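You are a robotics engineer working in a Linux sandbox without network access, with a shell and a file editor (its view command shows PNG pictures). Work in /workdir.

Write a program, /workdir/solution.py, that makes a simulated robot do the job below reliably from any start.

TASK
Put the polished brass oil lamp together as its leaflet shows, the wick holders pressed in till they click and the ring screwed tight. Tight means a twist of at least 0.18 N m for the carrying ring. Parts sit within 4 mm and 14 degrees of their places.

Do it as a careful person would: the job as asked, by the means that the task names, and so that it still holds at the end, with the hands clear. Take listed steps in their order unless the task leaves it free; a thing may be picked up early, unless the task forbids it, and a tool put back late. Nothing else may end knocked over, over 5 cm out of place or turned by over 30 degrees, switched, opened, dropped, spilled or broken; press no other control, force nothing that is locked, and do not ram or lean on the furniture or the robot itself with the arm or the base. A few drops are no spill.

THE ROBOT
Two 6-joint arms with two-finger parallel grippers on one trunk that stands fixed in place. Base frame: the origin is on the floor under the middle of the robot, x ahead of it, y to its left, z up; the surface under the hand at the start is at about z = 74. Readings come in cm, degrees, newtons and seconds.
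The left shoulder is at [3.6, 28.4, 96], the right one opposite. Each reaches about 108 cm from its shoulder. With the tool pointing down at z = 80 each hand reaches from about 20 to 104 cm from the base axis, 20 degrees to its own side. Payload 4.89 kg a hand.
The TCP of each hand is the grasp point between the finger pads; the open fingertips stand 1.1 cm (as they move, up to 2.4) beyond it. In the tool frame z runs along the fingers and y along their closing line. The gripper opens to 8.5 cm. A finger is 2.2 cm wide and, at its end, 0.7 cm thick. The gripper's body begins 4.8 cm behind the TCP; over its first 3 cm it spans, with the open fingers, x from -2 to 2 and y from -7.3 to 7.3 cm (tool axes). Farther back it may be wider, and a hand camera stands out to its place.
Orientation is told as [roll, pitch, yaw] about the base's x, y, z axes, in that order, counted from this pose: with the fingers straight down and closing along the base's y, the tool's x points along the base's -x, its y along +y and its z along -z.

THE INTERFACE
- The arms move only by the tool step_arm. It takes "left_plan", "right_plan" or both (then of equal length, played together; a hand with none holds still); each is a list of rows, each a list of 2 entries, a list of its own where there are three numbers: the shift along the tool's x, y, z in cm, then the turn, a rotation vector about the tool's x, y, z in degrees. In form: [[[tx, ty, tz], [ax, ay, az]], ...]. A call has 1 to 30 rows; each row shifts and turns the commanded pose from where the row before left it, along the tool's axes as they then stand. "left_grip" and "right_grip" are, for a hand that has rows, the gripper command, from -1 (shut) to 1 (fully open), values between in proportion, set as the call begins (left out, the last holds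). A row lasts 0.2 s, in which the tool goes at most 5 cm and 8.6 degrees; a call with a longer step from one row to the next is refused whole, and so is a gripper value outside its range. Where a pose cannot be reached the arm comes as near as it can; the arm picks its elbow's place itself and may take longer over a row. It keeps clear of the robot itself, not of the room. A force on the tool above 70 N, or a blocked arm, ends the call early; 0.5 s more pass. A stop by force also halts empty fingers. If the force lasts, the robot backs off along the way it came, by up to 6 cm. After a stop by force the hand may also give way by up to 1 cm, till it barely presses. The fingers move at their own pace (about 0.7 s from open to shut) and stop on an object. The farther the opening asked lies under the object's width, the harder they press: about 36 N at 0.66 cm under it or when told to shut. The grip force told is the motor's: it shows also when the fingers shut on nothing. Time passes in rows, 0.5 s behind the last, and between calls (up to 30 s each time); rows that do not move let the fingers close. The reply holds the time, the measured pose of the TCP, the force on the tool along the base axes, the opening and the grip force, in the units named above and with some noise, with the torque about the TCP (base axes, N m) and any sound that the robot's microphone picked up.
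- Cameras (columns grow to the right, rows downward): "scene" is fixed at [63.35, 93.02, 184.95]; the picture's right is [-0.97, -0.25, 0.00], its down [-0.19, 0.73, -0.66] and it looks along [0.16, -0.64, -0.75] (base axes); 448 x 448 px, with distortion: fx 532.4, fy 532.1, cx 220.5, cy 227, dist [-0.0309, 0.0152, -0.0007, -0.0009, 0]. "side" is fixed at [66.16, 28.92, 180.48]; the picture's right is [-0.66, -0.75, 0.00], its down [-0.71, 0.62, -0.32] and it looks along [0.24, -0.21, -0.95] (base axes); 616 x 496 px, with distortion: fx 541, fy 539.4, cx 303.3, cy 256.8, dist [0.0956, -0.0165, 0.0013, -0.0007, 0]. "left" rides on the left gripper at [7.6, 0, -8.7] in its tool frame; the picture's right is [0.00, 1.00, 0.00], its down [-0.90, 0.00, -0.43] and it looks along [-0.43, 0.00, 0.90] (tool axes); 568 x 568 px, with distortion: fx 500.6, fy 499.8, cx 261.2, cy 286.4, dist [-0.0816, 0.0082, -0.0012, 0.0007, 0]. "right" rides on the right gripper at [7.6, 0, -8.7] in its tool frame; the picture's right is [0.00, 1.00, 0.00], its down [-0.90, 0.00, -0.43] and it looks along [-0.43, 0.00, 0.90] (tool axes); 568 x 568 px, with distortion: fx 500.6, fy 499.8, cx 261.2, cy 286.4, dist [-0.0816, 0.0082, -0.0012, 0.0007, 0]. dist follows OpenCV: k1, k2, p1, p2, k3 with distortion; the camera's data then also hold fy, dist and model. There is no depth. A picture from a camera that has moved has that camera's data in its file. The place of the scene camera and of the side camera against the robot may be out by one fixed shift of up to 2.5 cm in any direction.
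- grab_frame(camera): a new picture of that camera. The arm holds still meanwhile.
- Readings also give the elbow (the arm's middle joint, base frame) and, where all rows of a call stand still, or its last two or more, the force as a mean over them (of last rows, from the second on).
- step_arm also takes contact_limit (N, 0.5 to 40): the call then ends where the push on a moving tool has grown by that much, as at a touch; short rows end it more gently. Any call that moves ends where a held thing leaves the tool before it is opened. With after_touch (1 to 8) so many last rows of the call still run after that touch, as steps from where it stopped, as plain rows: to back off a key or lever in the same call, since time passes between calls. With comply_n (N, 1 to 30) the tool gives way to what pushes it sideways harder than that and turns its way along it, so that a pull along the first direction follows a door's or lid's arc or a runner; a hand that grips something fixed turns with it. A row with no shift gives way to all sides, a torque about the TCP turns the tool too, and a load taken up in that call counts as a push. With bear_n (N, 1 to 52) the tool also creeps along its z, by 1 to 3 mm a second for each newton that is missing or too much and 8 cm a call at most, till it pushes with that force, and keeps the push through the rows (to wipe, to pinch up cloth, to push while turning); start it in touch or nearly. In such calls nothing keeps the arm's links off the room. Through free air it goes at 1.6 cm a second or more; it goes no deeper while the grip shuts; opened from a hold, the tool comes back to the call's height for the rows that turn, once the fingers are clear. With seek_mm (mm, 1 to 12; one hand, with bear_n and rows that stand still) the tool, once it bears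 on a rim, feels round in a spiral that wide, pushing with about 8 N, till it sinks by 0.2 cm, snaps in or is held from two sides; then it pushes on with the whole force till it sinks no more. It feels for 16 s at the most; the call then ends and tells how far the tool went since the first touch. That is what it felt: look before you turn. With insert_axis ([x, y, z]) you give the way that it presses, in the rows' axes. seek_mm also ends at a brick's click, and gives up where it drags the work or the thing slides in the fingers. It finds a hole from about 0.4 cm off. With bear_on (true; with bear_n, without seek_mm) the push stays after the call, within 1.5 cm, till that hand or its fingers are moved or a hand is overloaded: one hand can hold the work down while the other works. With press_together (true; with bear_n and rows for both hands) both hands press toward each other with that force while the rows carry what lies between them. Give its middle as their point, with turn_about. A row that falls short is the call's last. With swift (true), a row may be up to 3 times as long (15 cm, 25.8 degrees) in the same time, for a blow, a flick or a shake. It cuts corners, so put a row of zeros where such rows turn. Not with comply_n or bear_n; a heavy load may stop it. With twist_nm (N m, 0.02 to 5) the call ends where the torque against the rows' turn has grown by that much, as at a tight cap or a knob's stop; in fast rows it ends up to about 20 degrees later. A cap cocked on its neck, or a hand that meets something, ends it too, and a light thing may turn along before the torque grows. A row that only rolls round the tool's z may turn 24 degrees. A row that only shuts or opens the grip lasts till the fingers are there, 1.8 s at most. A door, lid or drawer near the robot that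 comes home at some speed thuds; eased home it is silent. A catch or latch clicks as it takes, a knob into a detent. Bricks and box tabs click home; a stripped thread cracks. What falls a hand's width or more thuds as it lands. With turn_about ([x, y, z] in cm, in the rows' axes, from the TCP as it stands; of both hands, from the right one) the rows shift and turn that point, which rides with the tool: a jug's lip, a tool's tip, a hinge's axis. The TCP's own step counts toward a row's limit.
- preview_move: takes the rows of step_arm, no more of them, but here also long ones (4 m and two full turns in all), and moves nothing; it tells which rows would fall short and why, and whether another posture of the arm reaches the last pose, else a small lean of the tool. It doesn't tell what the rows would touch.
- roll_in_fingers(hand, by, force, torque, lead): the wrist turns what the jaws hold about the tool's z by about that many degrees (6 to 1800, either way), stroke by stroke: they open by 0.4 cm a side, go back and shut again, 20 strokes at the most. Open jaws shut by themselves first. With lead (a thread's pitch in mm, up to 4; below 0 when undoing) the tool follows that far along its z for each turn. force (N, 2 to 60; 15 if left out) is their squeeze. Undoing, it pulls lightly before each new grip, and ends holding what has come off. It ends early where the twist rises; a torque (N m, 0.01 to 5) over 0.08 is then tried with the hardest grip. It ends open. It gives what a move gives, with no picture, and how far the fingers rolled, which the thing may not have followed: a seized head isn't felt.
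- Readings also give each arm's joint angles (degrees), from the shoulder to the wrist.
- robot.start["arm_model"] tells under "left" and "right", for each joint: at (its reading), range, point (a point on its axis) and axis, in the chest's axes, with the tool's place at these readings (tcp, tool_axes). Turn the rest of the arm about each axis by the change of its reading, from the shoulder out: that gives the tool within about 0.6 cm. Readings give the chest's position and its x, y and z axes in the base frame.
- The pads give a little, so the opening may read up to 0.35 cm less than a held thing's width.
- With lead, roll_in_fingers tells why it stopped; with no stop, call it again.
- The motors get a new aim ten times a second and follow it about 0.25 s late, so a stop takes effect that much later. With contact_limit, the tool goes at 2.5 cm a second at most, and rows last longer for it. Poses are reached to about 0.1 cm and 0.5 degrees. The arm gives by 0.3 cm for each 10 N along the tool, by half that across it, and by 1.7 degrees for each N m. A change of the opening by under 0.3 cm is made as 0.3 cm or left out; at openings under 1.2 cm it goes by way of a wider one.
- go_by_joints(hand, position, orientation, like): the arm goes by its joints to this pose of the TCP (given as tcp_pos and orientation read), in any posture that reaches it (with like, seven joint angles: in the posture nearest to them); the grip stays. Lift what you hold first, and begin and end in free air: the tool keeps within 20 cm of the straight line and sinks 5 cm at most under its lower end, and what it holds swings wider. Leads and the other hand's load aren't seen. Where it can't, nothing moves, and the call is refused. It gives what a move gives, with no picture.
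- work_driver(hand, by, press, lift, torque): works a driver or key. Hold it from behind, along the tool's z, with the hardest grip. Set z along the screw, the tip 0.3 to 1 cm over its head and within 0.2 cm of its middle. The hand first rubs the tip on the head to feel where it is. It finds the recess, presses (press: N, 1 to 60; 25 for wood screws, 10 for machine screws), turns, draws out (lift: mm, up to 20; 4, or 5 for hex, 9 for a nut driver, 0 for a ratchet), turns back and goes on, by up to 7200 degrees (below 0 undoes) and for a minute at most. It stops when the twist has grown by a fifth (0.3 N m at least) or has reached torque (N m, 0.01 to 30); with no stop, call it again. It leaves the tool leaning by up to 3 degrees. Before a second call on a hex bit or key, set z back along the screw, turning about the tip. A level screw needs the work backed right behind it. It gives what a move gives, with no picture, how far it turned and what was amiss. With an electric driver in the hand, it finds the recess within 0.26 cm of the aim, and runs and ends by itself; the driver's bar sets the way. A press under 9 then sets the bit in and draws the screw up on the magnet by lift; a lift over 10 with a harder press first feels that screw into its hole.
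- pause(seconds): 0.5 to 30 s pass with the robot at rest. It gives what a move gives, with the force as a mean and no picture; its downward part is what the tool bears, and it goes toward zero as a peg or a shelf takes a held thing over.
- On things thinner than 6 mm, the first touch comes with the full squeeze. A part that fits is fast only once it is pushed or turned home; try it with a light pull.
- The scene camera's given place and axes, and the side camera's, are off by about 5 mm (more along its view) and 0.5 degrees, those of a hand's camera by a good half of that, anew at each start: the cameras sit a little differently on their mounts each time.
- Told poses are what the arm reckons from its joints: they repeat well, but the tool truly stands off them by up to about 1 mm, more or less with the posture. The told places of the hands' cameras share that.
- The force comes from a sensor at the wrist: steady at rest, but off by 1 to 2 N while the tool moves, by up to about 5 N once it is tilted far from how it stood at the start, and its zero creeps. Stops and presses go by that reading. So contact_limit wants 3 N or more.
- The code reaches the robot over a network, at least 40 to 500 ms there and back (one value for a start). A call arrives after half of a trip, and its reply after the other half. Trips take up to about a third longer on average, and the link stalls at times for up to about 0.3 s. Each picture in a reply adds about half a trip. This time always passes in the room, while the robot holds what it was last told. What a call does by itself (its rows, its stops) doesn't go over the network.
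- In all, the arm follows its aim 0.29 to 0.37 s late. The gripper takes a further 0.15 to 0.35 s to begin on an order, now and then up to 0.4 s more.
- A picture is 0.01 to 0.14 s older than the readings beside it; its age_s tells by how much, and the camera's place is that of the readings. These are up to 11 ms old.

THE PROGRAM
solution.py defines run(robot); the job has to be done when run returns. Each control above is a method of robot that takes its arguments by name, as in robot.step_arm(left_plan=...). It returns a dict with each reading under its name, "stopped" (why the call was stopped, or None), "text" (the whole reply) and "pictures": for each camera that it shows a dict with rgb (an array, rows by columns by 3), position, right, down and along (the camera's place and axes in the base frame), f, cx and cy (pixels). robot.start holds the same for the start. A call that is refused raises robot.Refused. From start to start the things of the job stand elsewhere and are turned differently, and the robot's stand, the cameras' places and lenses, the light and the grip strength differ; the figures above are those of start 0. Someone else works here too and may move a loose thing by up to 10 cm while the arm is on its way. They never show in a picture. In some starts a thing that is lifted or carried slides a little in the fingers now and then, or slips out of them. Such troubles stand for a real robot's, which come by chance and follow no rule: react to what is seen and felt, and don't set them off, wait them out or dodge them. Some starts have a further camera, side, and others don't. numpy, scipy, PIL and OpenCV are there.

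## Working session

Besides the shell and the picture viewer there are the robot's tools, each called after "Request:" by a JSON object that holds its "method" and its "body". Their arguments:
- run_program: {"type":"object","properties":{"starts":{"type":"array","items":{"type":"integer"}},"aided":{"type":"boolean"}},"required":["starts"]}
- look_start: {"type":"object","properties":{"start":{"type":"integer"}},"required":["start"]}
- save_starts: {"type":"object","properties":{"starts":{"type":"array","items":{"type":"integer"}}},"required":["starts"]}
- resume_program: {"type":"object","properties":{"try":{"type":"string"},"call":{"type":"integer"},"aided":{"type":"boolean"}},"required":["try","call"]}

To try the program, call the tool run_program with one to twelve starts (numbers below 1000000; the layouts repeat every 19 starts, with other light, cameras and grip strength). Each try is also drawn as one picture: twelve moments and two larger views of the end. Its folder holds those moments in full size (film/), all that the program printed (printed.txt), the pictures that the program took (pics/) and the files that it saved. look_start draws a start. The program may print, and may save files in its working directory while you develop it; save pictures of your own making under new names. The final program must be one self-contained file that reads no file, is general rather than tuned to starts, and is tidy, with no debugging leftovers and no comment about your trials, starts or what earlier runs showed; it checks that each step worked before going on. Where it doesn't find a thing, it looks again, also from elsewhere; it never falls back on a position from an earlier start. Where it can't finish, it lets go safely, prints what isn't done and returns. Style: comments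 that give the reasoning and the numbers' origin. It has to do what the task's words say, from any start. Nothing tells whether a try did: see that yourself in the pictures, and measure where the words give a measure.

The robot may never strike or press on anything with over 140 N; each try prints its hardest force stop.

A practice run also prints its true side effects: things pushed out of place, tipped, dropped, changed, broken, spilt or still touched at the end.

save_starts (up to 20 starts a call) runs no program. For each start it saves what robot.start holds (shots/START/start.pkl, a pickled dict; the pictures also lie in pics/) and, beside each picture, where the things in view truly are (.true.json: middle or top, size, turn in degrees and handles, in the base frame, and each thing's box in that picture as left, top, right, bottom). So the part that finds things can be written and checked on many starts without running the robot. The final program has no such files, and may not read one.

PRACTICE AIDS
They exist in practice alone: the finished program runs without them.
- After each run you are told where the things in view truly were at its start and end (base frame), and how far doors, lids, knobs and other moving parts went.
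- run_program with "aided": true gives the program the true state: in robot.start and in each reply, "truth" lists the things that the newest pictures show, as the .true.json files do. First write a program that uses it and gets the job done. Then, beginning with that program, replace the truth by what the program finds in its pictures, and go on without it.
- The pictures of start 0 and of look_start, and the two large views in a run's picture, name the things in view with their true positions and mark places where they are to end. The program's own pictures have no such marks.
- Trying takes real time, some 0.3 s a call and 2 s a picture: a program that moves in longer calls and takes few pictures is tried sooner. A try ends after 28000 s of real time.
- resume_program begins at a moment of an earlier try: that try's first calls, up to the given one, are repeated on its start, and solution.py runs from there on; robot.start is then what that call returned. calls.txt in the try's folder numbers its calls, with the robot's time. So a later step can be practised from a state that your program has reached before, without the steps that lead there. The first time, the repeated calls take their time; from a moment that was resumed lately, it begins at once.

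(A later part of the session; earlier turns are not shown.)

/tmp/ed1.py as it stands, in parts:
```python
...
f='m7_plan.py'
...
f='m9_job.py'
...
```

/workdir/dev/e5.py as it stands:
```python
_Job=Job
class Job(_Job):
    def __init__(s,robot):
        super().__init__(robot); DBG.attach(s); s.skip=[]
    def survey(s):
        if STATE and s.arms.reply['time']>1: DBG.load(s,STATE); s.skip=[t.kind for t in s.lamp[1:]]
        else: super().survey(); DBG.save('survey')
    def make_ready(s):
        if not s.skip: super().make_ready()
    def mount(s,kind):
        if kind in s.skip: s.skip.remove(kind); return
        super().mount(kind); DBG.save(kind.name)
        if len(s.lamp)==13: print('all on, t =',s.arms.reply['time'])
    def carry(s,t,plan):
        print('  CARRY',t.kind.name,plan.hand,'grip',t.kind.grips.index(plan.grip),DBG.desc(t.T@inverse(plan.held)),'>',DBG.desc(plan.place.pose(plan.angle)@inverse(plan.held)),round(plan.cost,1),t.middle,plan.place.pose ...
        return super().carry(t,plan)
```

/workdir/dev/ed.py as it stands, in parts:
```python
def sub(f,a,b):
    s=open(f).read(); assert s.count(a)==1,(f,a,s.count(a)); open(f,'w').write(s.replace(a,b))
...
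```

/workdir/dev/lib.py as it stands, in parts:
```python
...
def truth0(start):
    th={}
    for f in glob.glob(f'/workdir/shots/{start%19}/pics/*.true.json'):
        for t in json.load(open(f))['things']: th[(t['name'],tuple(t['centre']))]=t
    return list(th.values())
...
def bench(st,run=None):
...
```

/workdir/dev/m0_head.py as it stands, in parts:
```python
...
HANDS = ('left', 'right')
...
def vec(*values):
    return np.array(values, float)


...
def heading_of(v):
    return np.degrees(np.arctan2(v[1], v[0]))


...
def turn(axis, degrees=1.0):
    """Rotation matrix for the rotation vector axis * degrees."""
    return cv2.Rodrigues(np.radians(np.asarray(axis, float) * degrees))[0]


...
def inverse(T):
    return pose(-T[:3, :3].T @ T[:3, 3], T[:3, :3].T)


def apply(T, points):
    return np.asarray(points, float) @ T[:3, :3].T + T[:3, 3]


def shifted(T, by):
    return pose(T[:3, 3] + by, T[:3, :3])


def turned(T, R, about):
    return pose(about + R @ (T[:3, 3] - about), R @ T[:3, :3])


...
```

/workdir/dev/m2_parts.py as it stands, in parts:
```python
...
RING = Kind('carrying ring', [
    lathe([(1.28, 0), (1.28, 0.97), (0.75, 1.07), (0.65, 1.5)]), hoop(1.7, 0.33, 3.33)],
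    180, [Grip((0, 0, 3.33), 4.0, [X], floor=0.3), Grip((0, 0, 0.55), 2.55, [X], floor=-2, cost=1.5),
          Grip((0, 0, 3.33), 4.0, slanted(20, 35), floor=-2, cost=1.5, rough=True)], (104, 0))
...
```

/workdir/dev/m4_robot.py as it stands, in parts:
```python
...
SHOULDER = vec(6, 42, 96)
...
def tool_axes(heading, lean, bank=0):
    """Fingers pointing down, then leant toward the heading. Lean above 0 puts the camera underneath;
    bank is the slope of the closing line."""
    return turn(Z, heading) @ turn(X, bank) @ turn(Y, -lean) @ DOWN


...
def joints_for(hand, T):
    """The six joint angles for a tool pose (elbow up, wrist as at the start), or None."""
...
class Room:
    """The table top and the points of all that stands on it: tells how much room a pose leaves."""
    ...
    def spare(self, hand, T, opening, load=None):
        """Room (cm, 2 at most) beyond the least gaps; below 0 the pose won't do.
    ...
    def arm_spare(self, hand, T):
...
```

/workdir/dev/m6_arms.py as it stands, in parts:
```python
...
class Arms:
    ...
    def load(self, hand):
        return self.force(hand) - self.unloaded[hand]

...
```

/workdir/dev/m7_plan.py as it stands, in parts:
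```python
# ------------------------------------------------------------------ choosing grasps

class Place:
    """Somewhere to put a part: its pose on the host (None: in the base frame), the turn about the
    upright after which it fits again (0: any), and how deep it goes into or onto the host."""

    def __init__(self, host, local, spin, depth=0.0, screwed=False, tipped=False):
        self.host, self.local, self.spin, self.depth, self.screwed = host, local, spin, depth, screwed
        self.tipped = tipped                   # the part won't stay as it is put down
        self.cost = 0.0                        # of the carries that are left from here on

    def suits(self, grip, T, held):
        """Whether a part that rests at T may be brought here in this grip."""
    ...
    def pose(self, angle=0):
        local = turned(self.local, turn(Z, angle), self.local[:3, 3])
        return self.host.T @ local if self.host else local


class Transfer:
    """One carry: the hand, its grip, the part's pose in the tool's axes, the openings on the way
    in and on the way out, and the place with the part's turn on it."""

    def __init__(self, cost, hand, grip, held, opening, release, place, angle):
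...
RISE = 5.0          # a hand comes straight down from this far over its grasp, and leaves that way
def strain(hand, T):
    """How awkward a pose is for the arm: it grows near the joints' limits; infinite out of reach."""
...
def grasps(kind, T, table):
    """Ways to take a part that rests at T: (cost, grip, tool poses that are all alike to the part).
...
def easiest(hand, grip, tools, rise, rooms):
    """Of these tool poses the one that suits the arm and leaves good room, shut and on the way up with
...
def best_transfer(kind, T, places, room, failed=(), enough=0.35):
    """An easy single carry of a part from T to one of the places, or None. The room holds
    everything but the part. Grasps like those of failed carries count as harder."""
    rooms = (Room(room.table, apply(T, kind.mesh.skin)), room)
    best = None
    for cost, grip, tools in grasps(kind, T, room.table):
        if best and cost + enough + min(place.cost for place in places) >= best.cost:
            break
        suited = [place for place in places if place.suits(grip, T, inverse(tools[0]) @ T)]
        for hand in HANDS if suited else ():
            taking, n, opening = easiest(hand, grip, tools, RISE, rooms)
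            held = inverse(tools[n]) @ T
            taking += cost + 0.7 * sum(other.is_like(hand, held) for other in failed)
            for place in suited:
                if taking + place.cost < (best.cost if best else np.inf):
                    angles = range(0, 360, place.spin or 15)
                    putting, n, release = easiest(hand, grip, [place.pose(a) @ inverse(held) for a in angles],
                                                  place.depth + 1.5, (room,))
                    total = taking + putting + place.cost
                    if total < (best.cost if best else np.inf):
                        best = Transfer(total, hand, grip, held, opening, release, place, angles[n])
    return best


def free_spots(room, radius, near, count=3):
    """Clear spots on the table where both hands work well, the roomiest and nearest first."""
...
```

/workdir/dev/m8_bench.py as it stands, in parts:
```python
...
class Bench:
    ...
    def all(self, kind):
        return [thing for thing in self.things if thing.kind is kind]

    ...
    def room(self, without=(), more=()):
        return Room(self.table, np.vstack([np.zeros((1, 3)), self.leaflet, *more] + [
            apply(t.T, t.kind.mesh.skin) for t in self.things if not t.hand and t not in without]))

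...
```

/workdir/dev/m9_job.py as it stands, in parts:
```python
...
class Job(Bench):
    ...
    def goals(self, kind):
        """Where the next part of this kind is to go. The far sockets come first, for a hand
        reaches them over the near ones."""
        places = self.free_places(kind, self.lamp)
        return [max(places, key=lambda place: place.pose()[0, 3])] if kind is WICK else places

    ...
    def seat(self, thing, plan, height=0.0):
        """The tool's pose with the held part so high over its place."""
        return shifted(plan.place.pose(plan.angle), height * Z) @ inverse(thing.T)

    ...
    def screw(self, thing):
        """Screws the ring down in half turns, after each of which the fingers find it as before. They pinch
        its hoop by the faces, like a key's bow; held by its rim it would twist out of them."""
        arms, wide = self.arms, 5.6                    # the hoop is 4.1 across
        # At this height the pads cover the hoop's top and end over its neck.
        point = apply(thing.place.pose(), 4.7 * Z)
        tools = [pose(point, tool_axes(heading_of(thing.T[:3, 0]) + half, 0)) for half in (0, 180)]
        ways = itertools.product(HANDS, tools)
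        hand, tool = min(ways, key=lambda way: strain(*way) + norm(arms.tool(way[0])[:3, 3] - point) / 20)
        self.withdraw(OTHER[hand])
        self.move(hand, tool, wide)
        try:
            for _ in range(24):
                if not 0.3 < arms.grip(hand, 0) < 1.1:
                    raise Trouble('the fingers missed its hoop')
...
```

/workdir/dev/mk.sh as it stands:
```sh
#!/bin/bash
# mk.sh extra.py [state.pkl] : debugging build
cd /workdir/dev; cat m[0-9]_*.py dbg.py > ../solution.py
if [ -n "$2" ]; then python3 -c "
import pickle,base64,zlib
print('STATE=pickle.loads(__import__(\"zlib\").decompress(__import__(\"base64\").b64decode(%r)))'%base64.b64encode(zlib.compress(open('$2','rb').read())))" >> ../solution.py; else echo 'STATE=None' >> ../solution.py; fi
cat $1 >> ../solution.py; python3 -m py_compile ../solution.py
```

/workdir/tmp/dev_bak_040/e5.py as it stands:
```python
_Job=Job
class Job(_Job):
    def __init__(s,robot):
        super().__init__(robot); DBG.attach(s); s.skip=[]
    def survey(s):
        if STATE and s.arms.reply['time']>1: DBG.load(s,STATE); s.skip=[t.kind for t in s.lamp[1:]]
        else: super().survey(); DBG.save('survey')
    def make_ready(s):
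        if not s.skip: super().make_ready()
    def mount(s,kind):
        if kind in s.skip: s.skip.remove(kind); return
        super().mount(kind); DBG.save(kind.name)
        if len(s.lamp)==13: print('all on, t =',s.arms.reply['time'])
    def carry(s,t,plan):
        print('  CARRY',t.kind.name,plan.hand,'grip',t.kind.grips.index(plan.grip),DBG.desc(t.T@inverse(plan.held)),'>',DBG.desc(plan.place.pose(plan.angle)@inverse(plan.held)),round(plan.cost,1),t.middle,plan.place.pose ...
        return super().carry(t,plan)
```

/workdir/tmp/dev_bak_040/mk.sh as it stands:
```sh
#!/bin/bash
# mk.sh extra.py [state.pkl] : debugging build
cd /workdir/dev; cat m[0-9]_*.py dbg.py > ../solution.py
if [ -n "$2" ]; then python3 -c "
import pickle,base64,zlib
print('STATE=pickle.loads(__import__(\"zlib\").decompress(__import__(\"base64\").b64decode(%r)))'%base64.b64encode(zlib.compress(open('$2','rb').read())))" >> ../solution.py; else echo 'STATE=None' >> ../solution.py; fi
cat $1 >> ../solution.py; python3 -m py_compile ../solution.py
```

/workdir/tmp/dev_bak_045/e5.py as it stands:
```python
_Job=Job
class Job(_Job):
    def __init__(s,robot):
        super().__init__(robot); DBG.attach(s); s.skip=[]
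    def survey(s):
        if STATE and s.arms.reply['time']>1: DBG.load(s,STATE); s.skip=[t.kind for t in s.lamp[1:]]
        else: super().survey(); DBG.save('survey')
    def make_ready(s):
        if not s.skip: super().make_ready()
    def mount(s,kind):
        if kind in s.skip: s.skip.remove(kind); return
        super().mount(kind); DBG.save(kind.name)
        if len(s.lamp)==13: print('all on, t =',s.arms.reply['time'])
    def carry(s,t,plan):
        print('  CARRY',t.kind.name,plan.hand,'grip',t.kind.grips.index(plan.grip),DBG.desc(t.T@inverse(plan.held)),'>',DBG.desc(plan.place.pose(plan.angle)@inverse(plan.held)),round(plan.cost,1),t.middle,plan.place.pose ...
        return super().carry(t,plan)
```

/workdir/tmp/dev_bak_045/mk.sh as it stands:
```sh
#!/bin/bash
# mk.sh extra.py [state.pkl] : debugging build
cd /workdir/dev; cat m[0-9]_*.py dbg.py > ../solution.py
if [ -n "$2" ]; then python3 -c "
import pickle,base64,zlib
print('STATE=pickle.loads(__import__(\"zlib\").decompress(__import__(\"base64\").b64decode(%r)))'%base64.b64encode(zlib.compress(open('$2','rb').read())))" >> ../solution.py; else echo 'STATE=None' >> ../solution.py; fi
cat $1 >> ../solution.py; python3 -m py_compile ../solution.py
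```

```bash
cd /workdir/dev; cat > t_ring.py <<'E'
from lib import *
run,n=sys.argv[1:3]
st=pickle.load(open(f'/workdir/runs/{run}/state_{n}.pkl','rb')); b=bench(st,run)
ring=b.all(RING)[0]; room=b.room([ring]); place=b.goals(RING)[0]
print('leaflet',b.leaflet.min(0),b.leaflet.max(0),len(b.leaflet),'foot',b.lamp[0].T[:3,3])
T=ring.T
rooms=(Room(room.table,apply(T,RING.mesh.skin)),room)
for cost,grip,tools in grasps(RING,T,b.table):
    held=inverse(tools[0])@T
    if not place.suits(grip,T,held): continue
    for hand in HANDS:
        print('take',hand,round(cost,2),easiest(hand,grip,tools,RISE,rooms), held[:3,3])
        for a in range(0,360,45):
            tool=place.pose(a)@inverse(held)
            print('   ',a,[ (round(strain(hand,shifted(tool,z*Z)),2), round(room.spare(hand,shifted(tool,z*Z),grip.width+.7),2), round(room.arm_spare(hand,shifted(tool,z*Z)),2)) for z in (0,place.depth+1.5)], joints_for(hand,tool))
E
python3 t_ring.py 046_start258 181 | head -80
```

```text
leaflet [108.29 -22.63  73.99] [125.76  21.18 100.39] 2040 foot [85.98  4.89 73.94]
```

```bash
cd /workdir/dev; cat > t_ring.py <<'E'
from lib import *
run,n=sys.argv[1:3]
st=pickle.load(open(f'/workdir/runs/{run}/state_{n}.pkl','rb')); b=bench(st,run)
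ring=b.all(RING)[0]; room=b.room([ring]); place=b.goals(RING)[0]
print('leaflet',b.leaflet.min(0),b.leaflet.max(0),len(b.leaflet),'foot',b.lamp[0].T[:3,3])
spots=free_spots(room,RING.mesh.radius,ring.middle); print(spots)
T=pose(spots[0])@RING.rests[1]
rooms=(Room(room.table,apply(T,RING.mesh.skin)),room)
for cost,grip,tools in grasps(RING,T,b.table):
    held=inverse(tools[0])@T
    if not place.suits(grip,T,held): continue
    for hand in HANDS:
        print('take',hand,round(cost,2),easiest(hand,grip,tools,RISE,rooms), held[:3,3])
        for a in range(0,360,45):
            tool=place.pose(a)@inverse(held)
            print('   ',a,tool[:3,3],[ (round(strain(hand,shifted(tool,z*Z)),2), round(room.spare(hand,shifted(tool,z*Z),grip.width+.7),2), round(room.arm_spare(hand,shifted(tool,z*Z)),2)) for z in (0,place.depth+1.5)], joints_for(hand,tool))
E
python3 t_ring.py 046_start258 181 | head -60
```

```text
leaflet [108.29 -22.63  73.99] [125.76  21.18 100.39] 2040 foot [85.98  4.89 73.94]
[array([74.  , 20.  , 73.99]), array([ 86.  , -14.  ,  73.99]), array([68.  , 32.  , 73.99])]
take left 0.38 (np.float64(0.2486353534854358), 0, 6.2) [0.   0.   4.47]
    0 [86.06  4.9  96.62] [(np.float64(0.69), 2.0, 2.0), (inf, -9.0, -9.0)] [16.11 66.06 12.75 78.61 89.93 16.04]
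    45 [86.06  4.9  96.62] [(np.float64(0.78), 2.0, 2.0), (inf, -9.0, -9.0)] [16.11 66.06 12.75 78.61 89.93 61.04]
    90 [86.06  4.9  96.62] [(np.float64(0.87), 2.0, 2.0), (inf, -9.0, -9.0)] [ 16.11  66.06  12.75  78.61  89.93 106.04]
    135 [86.06  4.9  96.62] [(np.float64(0.97), 2.0, 2.0), (inf, -9.0, -9.0)] [ 16.11  66.06  12.75  78.61  89.93 151.04]
    180 [86.06  4.9  96.62] [(np.float64(1.48), 2.0, 2.0), (inf, -9.0, -9.0)] [  16.11   66.06   12.75   78.61   89.93 -163.96]
    225 [86.06  4.9  96.62] [(np.float64(0.9), 2.0, 2.0), (inf, -9.0, -9.0)] [  16.11   66.06   12.75   78.61   89.93 -118.96]
    270 [86.06  4.9  96.62] [(np.float64(0.81), 2.0, 2.0), (inf, -9.0, -9.0)] [ 16.11  66.06  12.75  78.61  89.93 -73.96]
    315 [86.06  4.9  96.62] [(np.float64(0.72), 2.0, 2.0), (inf, -9.0, -9.0)] [ 16.11  66.06  12.75  78.61  89.93 -28.96]
take right 0.38 (inf, 0, 0) [0.   0.   4.47]
    0 [86.06  4.9  96.62] [(inf, -9.0, -9.0), (inf, -9.0, -9.0)] None
    45 [86.06  4.9  96.62] [(inf, -9.0, -9.0), (inf, -9.0, -9.0)] None
    90 [86.06  4.9  96.62] [(inf, -9.0, -9.0), (inf, -9.0, -9.0)] None
    135 [86.06  4.9  96.62] [(inf, -9.0, -9.0), (inf, -9.0, -9.0)] None
    180 [86.06  4.9  96.62] [(inf, -9.0, -9.0), (inf, -9.0, -9.0)] None
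    225 [86.06  4.9  96.62] [(inf, -9.0, -9.0), (inf, -9.0, -9.0)] None
    270 [86.06  4.9  96.62] [(inf, -9.0, -9.0), (inf, -9.0, -9.0)] None
    315 [86.06  4.9  96.62] [(inf, -9.0, -9.0), (inf, -9.0, -9.0)] None
take left 0.52 (np.float64(0.2486353534854358), 0, 6.2) [0.   0.   3.07]
    0 [86.06  4.9  95.22] [(np.float64(0.38), np.float64(1.37), 2.0), (inf, -9.0, -9.0)] [16.11 64.83 17.28 81.92 89.93 16.04]
    45 [86.06  4.9  95.22] [(np.float64(0.47), np.float64(1.37), 2.0), (inf, -9.0, -9.0)] [16.11 64.83 17.28 81.92 89.93 61.04]
    90 [86.06  4.9  95.22] [(np.float64(0.56), np.float64(1.37), 2.0), (inf, -9.0, -9.0)] [ 16.11  64.83  17.28  81.92  89.93 106.04]
    135 [86.06  4.9  95.22] [(np.float64(0.65), np.float64(1.37), 2.0), (inf, -9.0, -9.0)] [ 16.11  64.83  17.28  81.92  89.93 151.04]
    180 [86.06  4.9  95.22] [(np.float64(1.16), np.float64(1.37), 2.0), (inf, -9.0, -9.0)] [  16.11   64.83   17.28   81.92   89.93 -163.96]
    225 [86.06  4.9  95.22] [(np.float64(0.58), np.float64(1.37), 2.0), (inf, -9.0, -9.0)] [  16.11   64.83   17.28   81.92   89.93 -118.96]
    270 [86.06  4.9  95.22] [(np.float64(0.49), np.float64(1.37), 2.0), (inf, -9.0, -9.0)] [ 16.11  64.83  17.28  81.92  89.93 -73.96]
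    315 [86.06  4.9  95.22] [(np.float64(0.4), np.float64(1.37), 2.0), (inf, -9.0, -9.0)] [ 16.11  64.83  17.28  81.92  89.93 -28.96]
take right 0.52 (inf, 0, 0) [0.   0.   3.07]
    0 [86.06  4.9  95.22] [(inf, -9.0, -9.0), (inf, -9.0, -9.0)] None
    45 [86.06  4.9  95.22] [(inf, -9.0, -9.0), (inf, -9.0, -9.0)] None
    90 [86.06  4.9  95.22] [(inf, -9.0, -9.0), (inf, -9.0, -9.0)] None
    135 [86.06  4.9  95.22] [(inf, -9.0, -9.0), (inf, -9.0, -9.0)] None
    180 [86.06  4.9  95.22] [(inf, -9.0, -9.0), (inf, -9.0, -9.0)] None
    225 [86.06  4.9  95.22] [(inf, -9.0, -9.0), (inf, -9.0, -9.0)] None
    270 [86.06  4.9  95.22] [(inf, -9.0, -9.0), (inf, -9.0, -9.0)] None
    315 [86.06  4.9  95.22] [(inf, -9.0, -9.0), (inf, -9.0, -9.0)] None
```

```bash
cd /workdir/dev; cat > t_feet.py <<'E'
from lib import *
for s in range(19):
    th=truth0(s); f=[t for t in th if t['name']=='lamp foot']
    st=pickle.load(open(f'/workdir/shots/{s}/start.pkl','rb'))
    print(s,f[0]['centre'] if f else None, st.get('chest position'), st['arm_model']['left'].keys() if s==0 else '')
print(st['arm_model']['left'])
E
python3 t_feet.py; for r in 043_start228 044_start239; do echo $r; grep -n "CARRY carrying" -A32 ../runs/$r/log.txt | tail -34 | cut -c1-170; done; cat m6_arms.py
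```

```text
0 [86.0, 5.0, 83.5] [-0.01, -0.0, 96.0] dict_keys(['at', 'range', 'point', 'axis', 'slides', 'tcp', 'tool_axes'])
1 [81.0, 5.0, 83.5] [-0.02, 0.0, 95.99] 
2 [81.0, 15.0, 83.5] [-0.0, 0.01, 96.0] 
3 [81.0, 10.0, 83.5] [-0.0, -0.0, 96.01] 
4 [81.0, 15.0, 83.5] [0.0, 0.01, 96.0] 
5 [81.0, 10.0, 83.5] [0.01, -0.01, 96.01] 
6 [81.0, 5.0, 83.5] [0.02, -0.0, 95.99] 
7 [81.0, 10.0, 83.5] [0.0, -0.02, 96.01] 
8 [81.0, 10.0, 83.5] [0.01, 0.02, 96.0] 
9 [81.0, 5.0, 83.5] [-0.0, -0.01, 96.02] 
10 [86.0, 15.0, 83.5] [-0.02, -0.01, 96.01] 
11 [86.0, 5.0, 83.5] [0.01, -0.01, 95.99] 
12 [81.0, 5.0, 83.5] [-0.01, 0.01, 96.01] 
13 None [-0.01, 0.02, 96.0] 
14 [86.0, 5.0, 83.5] [0.01, 0.0, 96.0] 
15 [81.0, 20.0, 83.5] [-0.01, 0.02, 96.0] 
16 [81.0, 10.0, 83.5] [-0.0, 0.01, 96.0] 
17 [81.0, 5.0, 83.5] [0.02, 0.02, 96.0] 
18 [86.0, 5.0, 83.5] [0.0, -0.0, 96.01] 
{'at': [14.79, 13.75, 0.0, 88.96, 102.7, 89.99, 14.76], 'range': [[-170.0, 170.0], [-95.0, 112.0], [0.0, 0.0], [2.0, 164.0], [-66.0, 273.0], [-170.0, 170.0], [-175.0, 175.0]], 'point': [[6.0, 42.0, 0.0], [2.48, 28.66, 0.0], [2.48, 28.66, 0.0], [15.59, 38.74, 41.28], [52.56, 28.98, 32.66], [49.32, 16.71, 32.66], [58.99, 14.15, 22.65]], 'axis': [[0.0, 0.0, -1.0], [0.2552, 0.9669, 0.0], [0.0, 0.0, 0.0], [0.2552, 0.9669, 0.0], [-0.2552, -0.9669, 0.0], [0.9669, -0.2552, -0.0003], [0.0003, 0.0001, 1.0]], 'slides': [False, False, False, False, False, False, False], 'tcp': [58.98, 14.15, 8.45], 'tool_axes': [[-1.0, 0.0004, 0.0003], [0.0004, 1.0, -0.0001], [-0.0003, -0.0001, -1.0]]}
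043_start228
044_start239
250-194 449.7 L 2  [71.95, 20.04, 80.89] h-0 l54 F [-1.6, -0.2, 0.2] [0.03, -0.14, 0.0] 6.19  
251:#   CARRY carrying ring left grip 0 h0 l0 > h-14 l0 1.2 [74.   20.   76.68] [85.95  4.97 92.21]
252-195 453.2 L 12  [73.96, 19.92, 82.11] h0 l0 F [-0.8, -0.2, 0.7] [0.01, -0.12, -0.01] 6.19  
253-196 picture left
254-#   seen carrying ring [-0.04 -0.04  0.  ] [  0.97 219.  ]
255-197 456.2 L 4 {'contact_limit': 6} [73.98, 20.0, 77.83] h6 l-0 F [0.3, -0.4, 0.0] [0.08, 0.03, -0.02] 6.19  
256-198 457.8 L 4 {'contact_limit': 5} [73.97, 19.99, 77.01] h6 l0 F [-0.4, -0.3, 0.0] [0.08, -0.05, 0.01] 6.19  
257-#   down None [ 0.01  0.03 -0.07]
258-199 460.1 L 1 {'grip': -1.0} [73.95, 19.96, 77.05] h6 l0 F [-0.47, -0.29, 0.14] [0.07, -0.09, -0.01] 3.88  
259-200 461.1 L 1  [73.95, 19.96, 77.05] h6 l0 F [-0.35, -0.31, 0.06] [0.12, -0.07, -0.01] 3.88  
260-201 463.0 L 5  [73.94, 19.95, 82.14] h6 l0 F [-0.1, -0.6, -1.5] [0.09, -0.02, -0.02] 3.88  
261-202 picture left HELD carrying ring [ 0.05  0.05 -0.03] tilt +0
262-#   held 3.88 [-0.05  0.03 -0.04] [ 0.18 -0.05 -0.01] (0.8631921824104235, 307)
263-203 464.6 L 2  [77.92, 20.01, 82.04] h6 l0 F [-0.7, 0.1, -0.6] [-0.02, -0.1, 0.0] 3.88  
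264-204 468.4 L 14  [85.96, 4.91, 97.63] h-14 l0 F [-0.5, -0.2, -0.9] [0.04, -0.05, 0.02] 3.88  
265-205 469.6 L 2 {'contact_limit': 6} [86.0, 5.11, 96.78] h-14 l1 F [-0.5, -0.3, -0.9] [0.07, -0.08, -0.01] 3.88  
266-206 475.0 R 22  [69.09, 0.5, 101.67] h15 l49 F [-0.4, 0.0, 0.9] [-0.02, 0.03, 0.01] 8.53  
267-207 picture right HELD carrying ring [-0.02 -0.07 -0.05] tilt +0
268-208 picture left HELD carrying ring [-0.02 -0.07 -0.15] tilt +0
269-#   find_lamp False 0.77 0.28 [0.77 0.28] [ 0. -0.  0.] [0. 0. 0.]
270-#   lined [ 0.   -0.01 -0.06] [-0.18  0.09  0.  ] [array([ 0.1, -0.5,  0.3,  0.3, -0. ,  0. ]), array([0.3, 0.3, 0. , 0. , 0.2, 0.2])] [array([  0.78, 282.  ]), array
271-209 481.1 L 4 {'contact_limit': 6} [86.02, 5.02, 96.63] h-14 l0 F [-0.7, -0.5, -1.1] [0.08, -0.09, 0.0] 3.88  
272-210 484.5 L 18 {'contact_limit': 6} [86.01, 5.01, 95.83] h-14 l0 F [-1.2, 0.3, -0.1] [0.01, -0.12, 0.0] 3.88 stopped in row 13 (left hand): TOUCH 
273-#   lowered [ 0.02 -0.    0.59] [-0.5  0.8  1. ]
274-211 488.6 L 14 {'twist_nm': 0.1, 'bear_n': 3} [86.04, 4.93, 95.81] h-116 l-0 F [4.0, -4.0, 2.2] [0.07, -0.09, 0.02] 3.88  
275-212 491.0 L 1 {'grip': 0.46} [86.05, 4.92, 95.81] h-116 l-0 F [0.03, -0.5, -0.41] [0.04, -0.07, 0.0] 6.29  
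276-213 492.1 L 1  [85.98, 4.99, 97.19] h-116 l-0 F [0.1, -0.6, -0.4] [0.08, 0.01, -0.01] 6.29  
277-214 497.4 R 22  [48.04, -51.98, 106.0] h-0 l0 F [0.2, 0.0, -0.1] [0.03, 0.01, -0.03] 8.53  
278-215 498.9 L 1 {'grip': 0.32} [85.98, 4.99, 97.21] h-116 l-0 F [-0.19, -0.5, -0.32] [0.05, -0.01, 0.01] 5.68  
279-216 502.4 L 13  [86.01, 4.99, 96.85] h-27 l-0 F [-0.3, -0.7, -0.1] [0.12, -0.04, -0.01] 5.68  
280-217 504.5 L 1 {'grip': -1.0} [85.99, 4.96, 96.86] h-27 l-0 F [-1.09, -1.31, -0.17] [0.04, -0.11, 0.01] 0.68  
281-218 505.5 L 1  [85.99, 4.96, 96.86] h-26 l-0 F [-1.99, -2.19, -0.34] [0.02, -0.1, 0.01] 0.68  
282-219 508.8 L 12 {'twist_nm': 0.1, 'bear_n': 3} [85.99, 4.97, 96.84] h-116 l0 F [0.7, -2.6, 3.1] [0.14, -0.07, 0.03] 0.68  
283-#   turn None -0.04 [ 0.7 -2.6  3.1] [0.14, -0.07, 0.03] -99.9 0.68
# ------------------------------------------------------------------ moving

class Trouble(Exception):
    """A step did not go as planned; it is safe to look again and retry."""


class Short(Trouble):
    """The robot itself kept a hand from its goal."""


class Lost(Exception):
    """The job can't be finished."""


class Arms:
    """The robot's controls, in poses of the base frame."""

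    def __init__(self, robot):
        self.robot, self.reply = robot, robot.start
        self.heard, self.unloaded = '', {}

    def call(self, control, **arguments):
        try:
            reply = getattr(self.robot, control)(**arguments)
        except self.robot.Refused as refusal:
            raise Trouble(f'{control} was refused: {refusal}')
        if 'left_tcp_pos' in reply:
            self.reply = reply
        self.heard += ' '.join(line for line in reply['text'].splitlines() if line.startswith('heard'))
        return reply

    def tool(self, hand):
        R = Rotation.from_euler('xyz', self.reply[hand + '_orientation'], degrees=True).as_matrix()
        return pose(self.reply[hand + '_tcp_pos'], R @ DOWN)

    def joints(self, hand):
        return np.delete(vec(*self.reply[hand + '_joint angles']), 2)     # the third of seven is a dummy

    def opening(self, hand):
        return self.reply[hand + '_opening']

    def force(self, hand):
        return vec(*self.reply.get(hand + '_mean force', self.reply[hand + '_force']))

    def tare(self, hand):
        """Notes the force reading in free air: its zero creeps, and shifts with the tool's tilt."""
        self.unloaded[hand] = self.force(hand)

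    def load(self, hand):
        return self.force(hand) - self.unloaded[hand]

    def rows(self, hand, rows, opening=None, **options):
        if opening is not None:
            options[hand + '_grip'] = float(np.clip(2 * opening / FULL_OPEN - 1, -1, 1))
        return self.call('step_arm', **{hand + '_plan': rows}, **options)['stopped']

    def hold_still(self, hand, count=2, opening=None, **options):
        return self.rows(hand, [[[0, 0, 0], [0, 0, 0]]] * count, opening, **options)

    def grip(self, hand, opening):
        self.hold_still(hand, 1, opening)
        # The gripper may begin late, so wait until it has come to rest.
        for _ in range(4):
            before = self.opening(hand)
            if opening > 0 and abs(before - opening) < 0.12:
                break
            self.hold_still(hand, 1)
            if abs(self.opening(hand) - before) < 0.03:
                break
        return self.opening(hand)

    def follow(self, hand, poses, step=3.5, swing=7.5, opening=None, **options):
        """Straight stretches through the poses, at most step cm and swing degrees a row.
        Tells why it was stopped, or None."""
        rows, at = [], self.tool(hand)
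        for goal in poses:
            way = max(norm(goal[:3, 3] - at[:3, 3]) / step, norm(rotvec(at[:3, :3].T @ goal[:3, :3])) / swing)
            count = max(1, int(np.ceil(way)))
            marks = [blend(at, goal, n / count) for n in range(count + 1)]
            for a, b in zip(marks, marks[1:]):
                move = inverse(a) @ b
                rows.append([move[:3, 3].tolist(), rotvec(move[:3, :3]).tolist()])
            at = goal
        for first in range(0, len(rows), 30):
            stopped = self.rows(hand, rows[first:first + 30], opening, **options)
            if stopped:
                return stopped
        return None

    def go(self, hand, poses, **options):
        """Like follow, for moves that must neither touch nor lose anything."""
        # Rows count from the commanded pose. If something had held the tool off that, the first try ends short.
        for way in (poses, poses[-1:]):
            stopped = self.follow(hand, way, **options)
            short = norm(self.tool(hand)[:3, 3] - poses[-1][:3, 3])
            if stopped or short > 3:
                break
            if short < 1:
                return
        raise Trouble(stopped) if stopped else Short(f'the {hand} hand fell short of its goal')

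    def rise(self, hand, by, step=1.5):
        self.go(hand, [shifted(self.tool(hand), by * Z)], step=step)

    def relieve(self, hand, force):
        """Shifts the aim of a tool that is in touch so that the force on it falls by about so much.
        The outstretched arm was measured to give 0.045 cm a newton upward and 0.02 sideways."""
        give = (vec(0.018, 0.018, 0.045) * force) @ self.tool(hand)[:3, :3]
        self.rows(hand, [[(give / 2).tolist(), [0, 0, 0]]] * 2 + [[[0, 0, 0], [0, 0, 0]]] * 2)

    def settle(self, hand, goal, within=0.05):
        """Brings the tool close to a pose in free air. The joints stick on tiny steps, so each
        correction is a hop that comes down from the same side."""
        for _ in range(4):
            error = inverse(goal) @ self.tool(hand)
            if norm((goal[:3, :3] @ error[:3, 3])[:2]) < within and norm(error[:3, 3]) < 0.25 \
                    and norm(rotvec(error[:3, :3])) < 0.6:
                break
            if self.follow(hand, [shifted(goal, vec(-0.25, 0.35, 0.5)), goal], step=0.35, contact_limit=6):
                break

    def picture(self, hand, mount):
        return View(self.call('grab_frame', camera=hand)['pictures'][hand], hand, mount,
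                    {h: self.tool(h) for h in HANDS}, {h: self.opening(h) for h in HANDS})


def joint_way(hand, q0, q1):
    """Tool poses, at most a row apart, on the straight line between two sets of joint angles."""
    fine = [arm_pose(hand, q)[0] for q in np.linspace(q0, q1, 9)]
    way = max(max(norm(b[:3, 3] - a[:3, 3]) / 3.4, norm(rotvec(a[:3, :3].T @ b[:3, :3])) / 7.3)
              for a, b in zip(fine, fine[1:]))
    return [arm_pose(hand, q)[0] for q in np.linspace(q0, q1, int(np.ceil(8 * way)) + 1)[1:]]


def find_way(room, hand, start, q_start, goal, opening, load=None):
    """Poses from start to goal, or None: up, across and down again, as low as leaves good room.
    Going across by the joints keeps every pose in reach and turns the wrist the right way round."""
    base = SHOULDER * (1, SIDE[hand], 0)

    def raised(T, level):
        """T lifted to the level, and drawn toward the arm's base as far as its reach needs."""
        inward = unit((base - T[:3, 3]) * (1, 1, 0))
        for back in range(0, 30, 2):
            higher = shifted(T, max(level - T[2, 3], 0) * Z + back * inward)
            if joints_for(hand, higher) is not None:
                return higher
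        return T

    def line(A, B):
        count = int(np.ceil(norm(B[:3, 3] - A[:3, 3]) / 3.0))
        return [blend(A, B, n / count) for n in range(1, count + 1)]

    def finer(poses):
        return [T for A, B in zip(poses, poses[1:]) for T in (blend(A, B, 0.5), B)]

    def spare_at(T):
        # The hand may stand just beyond the drawn-in joint ranges, and has to get back from there.
        beyond = norm(T[:3, 3] - start[:3, 3]) < 2.5 and joints_for(hand, start) is None
        return min(room.spare(None if beyond else hand, T, opening, load), T[2, 3] - room.table - 2.6)

    def lack(poses):
        """How far a way falls short of the room wished for; infinite if it won't do. Near the two
        ends there can't be more room than they have; farther off 1.8 cm is wished for."""
        worst = 0.0
        for T in finer(poses):
            spare = spare_at(T)
            wished = min(1.8, *[end - 0.1 + 0.15 * norm(T[:3, 3] - E[:3, 3]) for E, end in ends])
            if spare < np.clip(wished - 0.6, TOUCHING, 0.3):
                return np.inf
            worst = max(worst, wished - spare)
        return worst

    def roomiest(choices):
        """Of pairs (choice, way) the first that lacks nothing, else the one that lacks least; or None."""
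        best = (np.inf, None)
        for choice, way in choices:
            best = min(best, (lack(way), choice), key=lambda pair: pair[0])
            if best[0] == 0:
                break
        return best[1]

    def step_out(T):
        """T itself, or a pose beside it if something overhangs it."""
        steps = [0 * X, -5 * T[:3, 2]] + [turn(Z, heading) @ (4, 0, 1) for heading in range(0, 360, 45)]
        outs = [shifted(T, step) for step in steps]
        out = roomiest((out, [T] + line(T, out) + line(out, raised(out, room.table + 21))) for out in outs)
        return T if out is None else out

    def ways(first, last):
        for height in (0, 12, 16, 21, 26, 31, 37):
            up, over = raised(first, room.table + height), raised(last, room.table + height)
            q0, q1 = joints_for(hand, up), joints_for(hand, over)
            if q1 is not None:
                way = (line(start, first) + line(first, up) + joint_way(hand, q_start if q0 is None else q0, q1)
                       + line(over, last) + line(last, goal)) or [goal]
                yield way, [start] + way

    ends = [(T, max(spare_at(T), 0)) for T in (start, goal)]
    way = roomiest(ways(start, goal)) or roomiest(ways(step_out(start), step_out(goal)))
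    # The arm cuts corners at speed, so a tight way is gone at half of it.
    return finer([start] + way) if way and lack([start] + way) > 0.3 else way

grep: ../runs/043_start228/log.txt: No such file or directory
```

```bash
cd /workdir/dev; cat m0_head.py | sed -n 1,90p; cat ed.py mkt.sh; cat > /tmp/p.py <<'E'
from ed import *
sub('m7_plan.py','''# ------------------------------------------------------------------ choosing grasps

''','''# ------------------------------------------------------------------ choosing grasps

def leant(T):
    """A pose of the ring, or of the tool on it. Over the lamp's top an upright tool reaches 87.7 cm out
    from its shoulder with the elbow still well bent. Beyond that it leans back: 2.3 degrees gain 1 cm."""
    out = np.hypot(T[0, 3] - SHOULDER[0], abs(T[1, 3]) - SHOULDER[1])
    return turned(T, turn(Y, -np.clip(2.3 * (out - 87.7), 0, 3)), T[:3, 3])


''')
sub('m7_plan.py','''        return self.host.T @ local if self.host else local

''','''        return self.host.T @ local if self.host else local

    def aim(self, angle):
        """The pose in which a hand offers the part."""
        return leant(self.pose(angle)) if self.screwed else self.pose(angle)

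''')
sub('m7_plan.py','[place.pose(a) @ inverse(held) for a in angles]','[place.aim(a) @ inverse(held) for a in angles]')
sub('m9_job.py','return shifted(plan.place.pose(plan.angle), height * Z) @ inverse(thing.T)','return shifted(plan.place.aim(plan.angle), height * Z) @ inverse(thing.T)')
sub('m9_job.py','tools = [pose(point, tool_axes(heading_of(thing.T[:3, 0]) + half, 0)) for half in (0, 180)]','tools = [leant(pose(point, tool_axes(heading_of(thing.T[:3, 0]) + half, 0))) for half in (0, 180)]')
E
PYTHONPATH=. python3 /tmp/p.py
cat > t_ring.py <<'E'
from lib import *
run,n=sys.argv[1:3]
for d in (-1,-.5,0,.3,.6,.9,1.2):
    st=pickle.load(open(f'/workdir/runs/{run}/state_{n}.pkl','rb')); b=bench(st,run)
    for t in b.lamp: t.T=shifted(t.T,d*vec(.9,-.42,0))
    ring=b.all(RING)[0]; room=b.room([ring]); place=b.goals(RING)[0]
    T=pose(free_spots(room,RING.mesh.radius,ring.middle)[0])@RING.rests[1]
    p=best_transfer(RING,T,[place],room)
    tool=leant(pose(apply(place.pose(),4.7*Z),tool_axes(0,0)))
    print(d,p and (p.hand,round(p.cost,2),p.held[:3,3],joints_for(p.hand,place.aim(p.angle)@inverse(p.held))),tool[:3,2],joints_for('left',tool))
E
python3 t_ring.py 046_start258 181
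```

```text
"""Put the brass oil lamp together as its leaflet shows.

Leaflet: 1 foot, 2 baluster, 3 drip pan, 4 shade bracket, 5 oil font, 6 font lid,
7 carrying ring (screwed on), 8 four wick holders (pressed in), 9 two shades.

The parts are found with the hand cameras by fitting the outlines of small mesh models.
Each grasp is chosen by trying hands, headings and leans against a model of the arm and
of what stands on the table. Units: cm, degrees, newtons; base frame unless said otherwise.
"""
import contextlib
import functools
import itertools

import cv2
import numpy as np
from scipy import ndimage
from scipy.spatial import cKDTree
from scipy.spatial.transform import Rotation

X, Y, Z = np.eye(3)
HANDS = ('left', 'right')


# ------------------------------------------------------------------ poses (4 x 4 matrices)

def vec(*values):
    return np.array(values, float)


def norm(v):
    return np.linalg.norm(v, axis=-1)


def unit(v):
    return np.asarray(v, float) / np.maximum(norm(v), 1e-12)[..., None]


def wrap(angle, period=360.0):
    return (angle + period / 2) % period - period / 2


def heading_of(v):
    return np.degrees(np.arctan2(v[1], v[0]))


def angle_between(a, b):
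    return np.degrees(np.arccos(np.clip(unit(a) @ unit(b), -1, 1)))


def turn(axis, degrees=1.0):
    """Rotation matrix for the rotation vector axis * degrees."""
    return cv2.Rodrigues(np.radians(np.asarray(axis, float) * degrees))[0]


def rotvec(R):
    return Rotation.from_matrix(R).as_rotvec(degrees=True)


def pose(p=(0, 0, 0), R=np.eye(3)):
    T = np.eye(4)
    T[:3, :3], T[:3, 3] = R, p
    return T


def inverse(T):
    return pose(-T[:3, :3].T @ T[:3, 3], T[:3, :3].T)


def apply(T, points):
    return np.asarray(points, float) @ T[:3, :3].T + T[:3, 3]


def shifted(T, by):
    return pose(T[:3, 3] + by, T[:3, :3])


def turned(T, R, about):
    return pose(about + R @ (T[:3, 3] - about), R @ T[:3, :3])


def blend(A, B, share):
    """The pose that lies this share of the way from A to B."""
    return pose(A[:3, 3] + share * (B[:3, 3] - A[:3, 3]),
                A[:3, :3] @ turn(rotvec(A[:3, :3].T @ B[:3, :3]), share))


def sub(f,a,b):
    s=open(f).read(); assert s.count(a)==1,(f,a,s.count(a)); open(f,'w').write(s.replace(a,b))
def between(f,a,b,new):
    s=open(f).read(); assert s.count(a)==1,(f,a,s.count(a)); i=s.index(a); j=s.index(b,i) if b else len(s); open(f,'w').write(s[:i]+new+s[j:])
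#!/bin/bash
# mkt.sh state.pkl N 'python statements run on the loaded job s' : debugging build that stops after N mounts
cd /workdir/dev; ./mk.sh e5.py $1
cat >> ../solution.py <<EOT
_Job2=Job
class Job(_Job2):
    left=$2
    def survey(s):
        super().survey()
        $3
    def mount(s,kind):
        if kind not in s.skip:
            if s.left==0: raise Lost('test ends')
            s.left-=1
        super().mount(kind)
EOT
python3 -m py_compile ../solution.py
-1 ('left', np.float64(0.94), array([0.  , 0.  , 3.07]), array([16.01, 61.07, 24.7 , 85.57, 89.93,  0.93])) [ 0.  0. -1.] [16.03 61.34 21.82 83.17 90.   16.03]
-0.5 ('left', np.float64(1.14), array([0.  , 0.  , 3.07]), array([16.07, 62.67, 21.58, 84.13, 89.95,  0.99])) [ 0.  0. -1.] [16.09 63.12 18.35 81.58 90.03 16.09]
0 ('left', np.float64(1.11), array([0.  , 0.  , 3.07]), array([16.22, 62.62, 21.97, 85.56, 90.27,  1.14])) [ 0.02  0.   -1.  ] [16.23 63.26 18.37 82.83 90.35 16.22]
0.3 ('left', np.float64(1.09), array([0.  , 0.  , 3.07]), array([16.31, 62.6 , 22.19, 86.42, 90.46,  1.23])) [ 0.03  0.   -1.  ] [16.31 63.35 18.37 83.58 90.54 16.3 ]
0.6 ('left', np.float64(1.08), array([0.  , 0.  , 3.07]), array([16.4 , 62.58, 22.41, 87.28, 90.66,  1.31])) [ 0.05  0.   -1.  ] [16.39 63.45 18.37 84.33 90.74 16.38]
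0.9 ('left', np.float64(1.13), array([0.  , 0.  , 3.07]), array([16.46, 63.  , 21.69, 87.37, 90.78,  1.37])) [ 0.05  0.   -1.  ] [16.45 64.1  17.19 84.16 90.85 16.43]
1.2 ('left', np.float64(1.35), array([0.  , 0.  , 3.07]), array([16.49, 64.16, 19.41, 86.25, 90.78,  1.4 ])) [ 0.05  0.   -1.  ] [16.48 65.58 14.23 82.69 90.85 16.46]
```

```bash
cd /workdir/dev; grep -n "turn \|twist\|find_lamp\|seated carry" ../runs/046_start255/log.txt | grep -v "twist_nm" | cut -c1-170 | tail -40; for r in ../runs/046_start*; do echo $r $(grep "#   twist" $r/log.txt | tail -4 | awk '{print $3}'); done; ./mk.sh e5.py
```

```text
331:#   turn None -0.05 [-4.2 -1.5  2.2] [-0.1, -0.04, 0.02] -99.8 0.69
337:#   turn None -0.19 [-2.3 -1.4  3. ] [0.02, -0.01, 0.01] -100.0 0.69
343:#   turn None -0.05 [-2.  -1.2  3.7] [-0.03, 0.1, 0.02] -99.9 0.69
349:#   turn None -0.13 [-2.7 -1.   1.2] [-0.02, -0.02, 0.02] -100.2 0.69
355:#   turn None -0.07 [0.2 0.3 3. ] [0.0, 0.02, 0.02] -100.1 0.69
361:#   turn None -0.04 [-0.9  1.   2.6] [0.01, -0.24, -0.02] -99.6 0.69
367:#   turn None -0.1 [-0.4  1.   3.2] [-0.25, -0.12, 0.01] -100.0 0.69
373:#   turn None -0.04 [-0.3  0.   0.8] [0.17, -0.22, 0.01] -99.8 0.69
379:#   turn None -0.07 [0.4 0.8 3.9] [-0.12, 0.03, 0.02] -100.0 0.64
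385:#   turn None -0.06 [0.5 0.8 3.2] [-0.12, 0.02, 0.02] -99.9 0.64
391:#   turn None -0.04 [-0.8 -0.1  3.2] [0.17, -0.22, 0.0] -99.8 0.64
397:#   turn None -0.04 [0.4 0.2 3.2] [-0.03, 0.03, 0.02] -99.9 0.64
403:#   turn stopped in row 7 (left hand): the torque grew by the amount  -0.05 [0.3 0.8 0.5] [-0.14, -0.02, -0.14] 36.5 0.64
405:#   twist 0.13 33.9 0.64 heard: thud
407:#   twist 0.13 31.2 0.64 heard: thud
409:#   twist 0.14 28.2 0.64 heard: thud
411:#   twist 0.19 25.3 0.64 heard: thud
413:#   twist 0.2 22.4 0.64 heard: thud
415:#   twist 0.19 19.4 0.64 heard: thud
417:#   twist 0.25 16.2 0.64 heard: thud
419:#   twist 0.3 13.3 0.64 heard: thud
421:#   twist 0.3 10.3 0.69 heard: thud
424:#   seated carrying ring [-0.02  0.03 -0.05] 1.0 119
447:#   find_lamp False 0.79 0.52 [0.79 0.52] [ 0. -0.  0.] [ 0.  0. -0.]
523:#   find_lamp False 0.87 0.46 [0.87 0.46] [ 0. -0.  0.] [-0. -0. -0.]
../runs/046_start247
../runs/046_start248 0.2 0.22 0.29 0.32
../runs/046_start249 0.23 0.29 0.26 0.34
../runs/046_start250 0.19 0.24 0.26 0.29
../runs/046_start251 0.19 0.25 0.3 0.29
../runs/046_start252 0.22 0.22 0.29 0.32
../runs/046_start253 0.22 0.26 0.27 0.31
../runs/046_start254 0.19 0.24 0.27 0.3
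../runs/046_start255 0.19 0.25 0.3 0.3
../runs/046_start256 0.21 0.26 0.29 0.33
../runs/046_start257 0.23 0.25 0.27 0.31
../runs/046_start258
```

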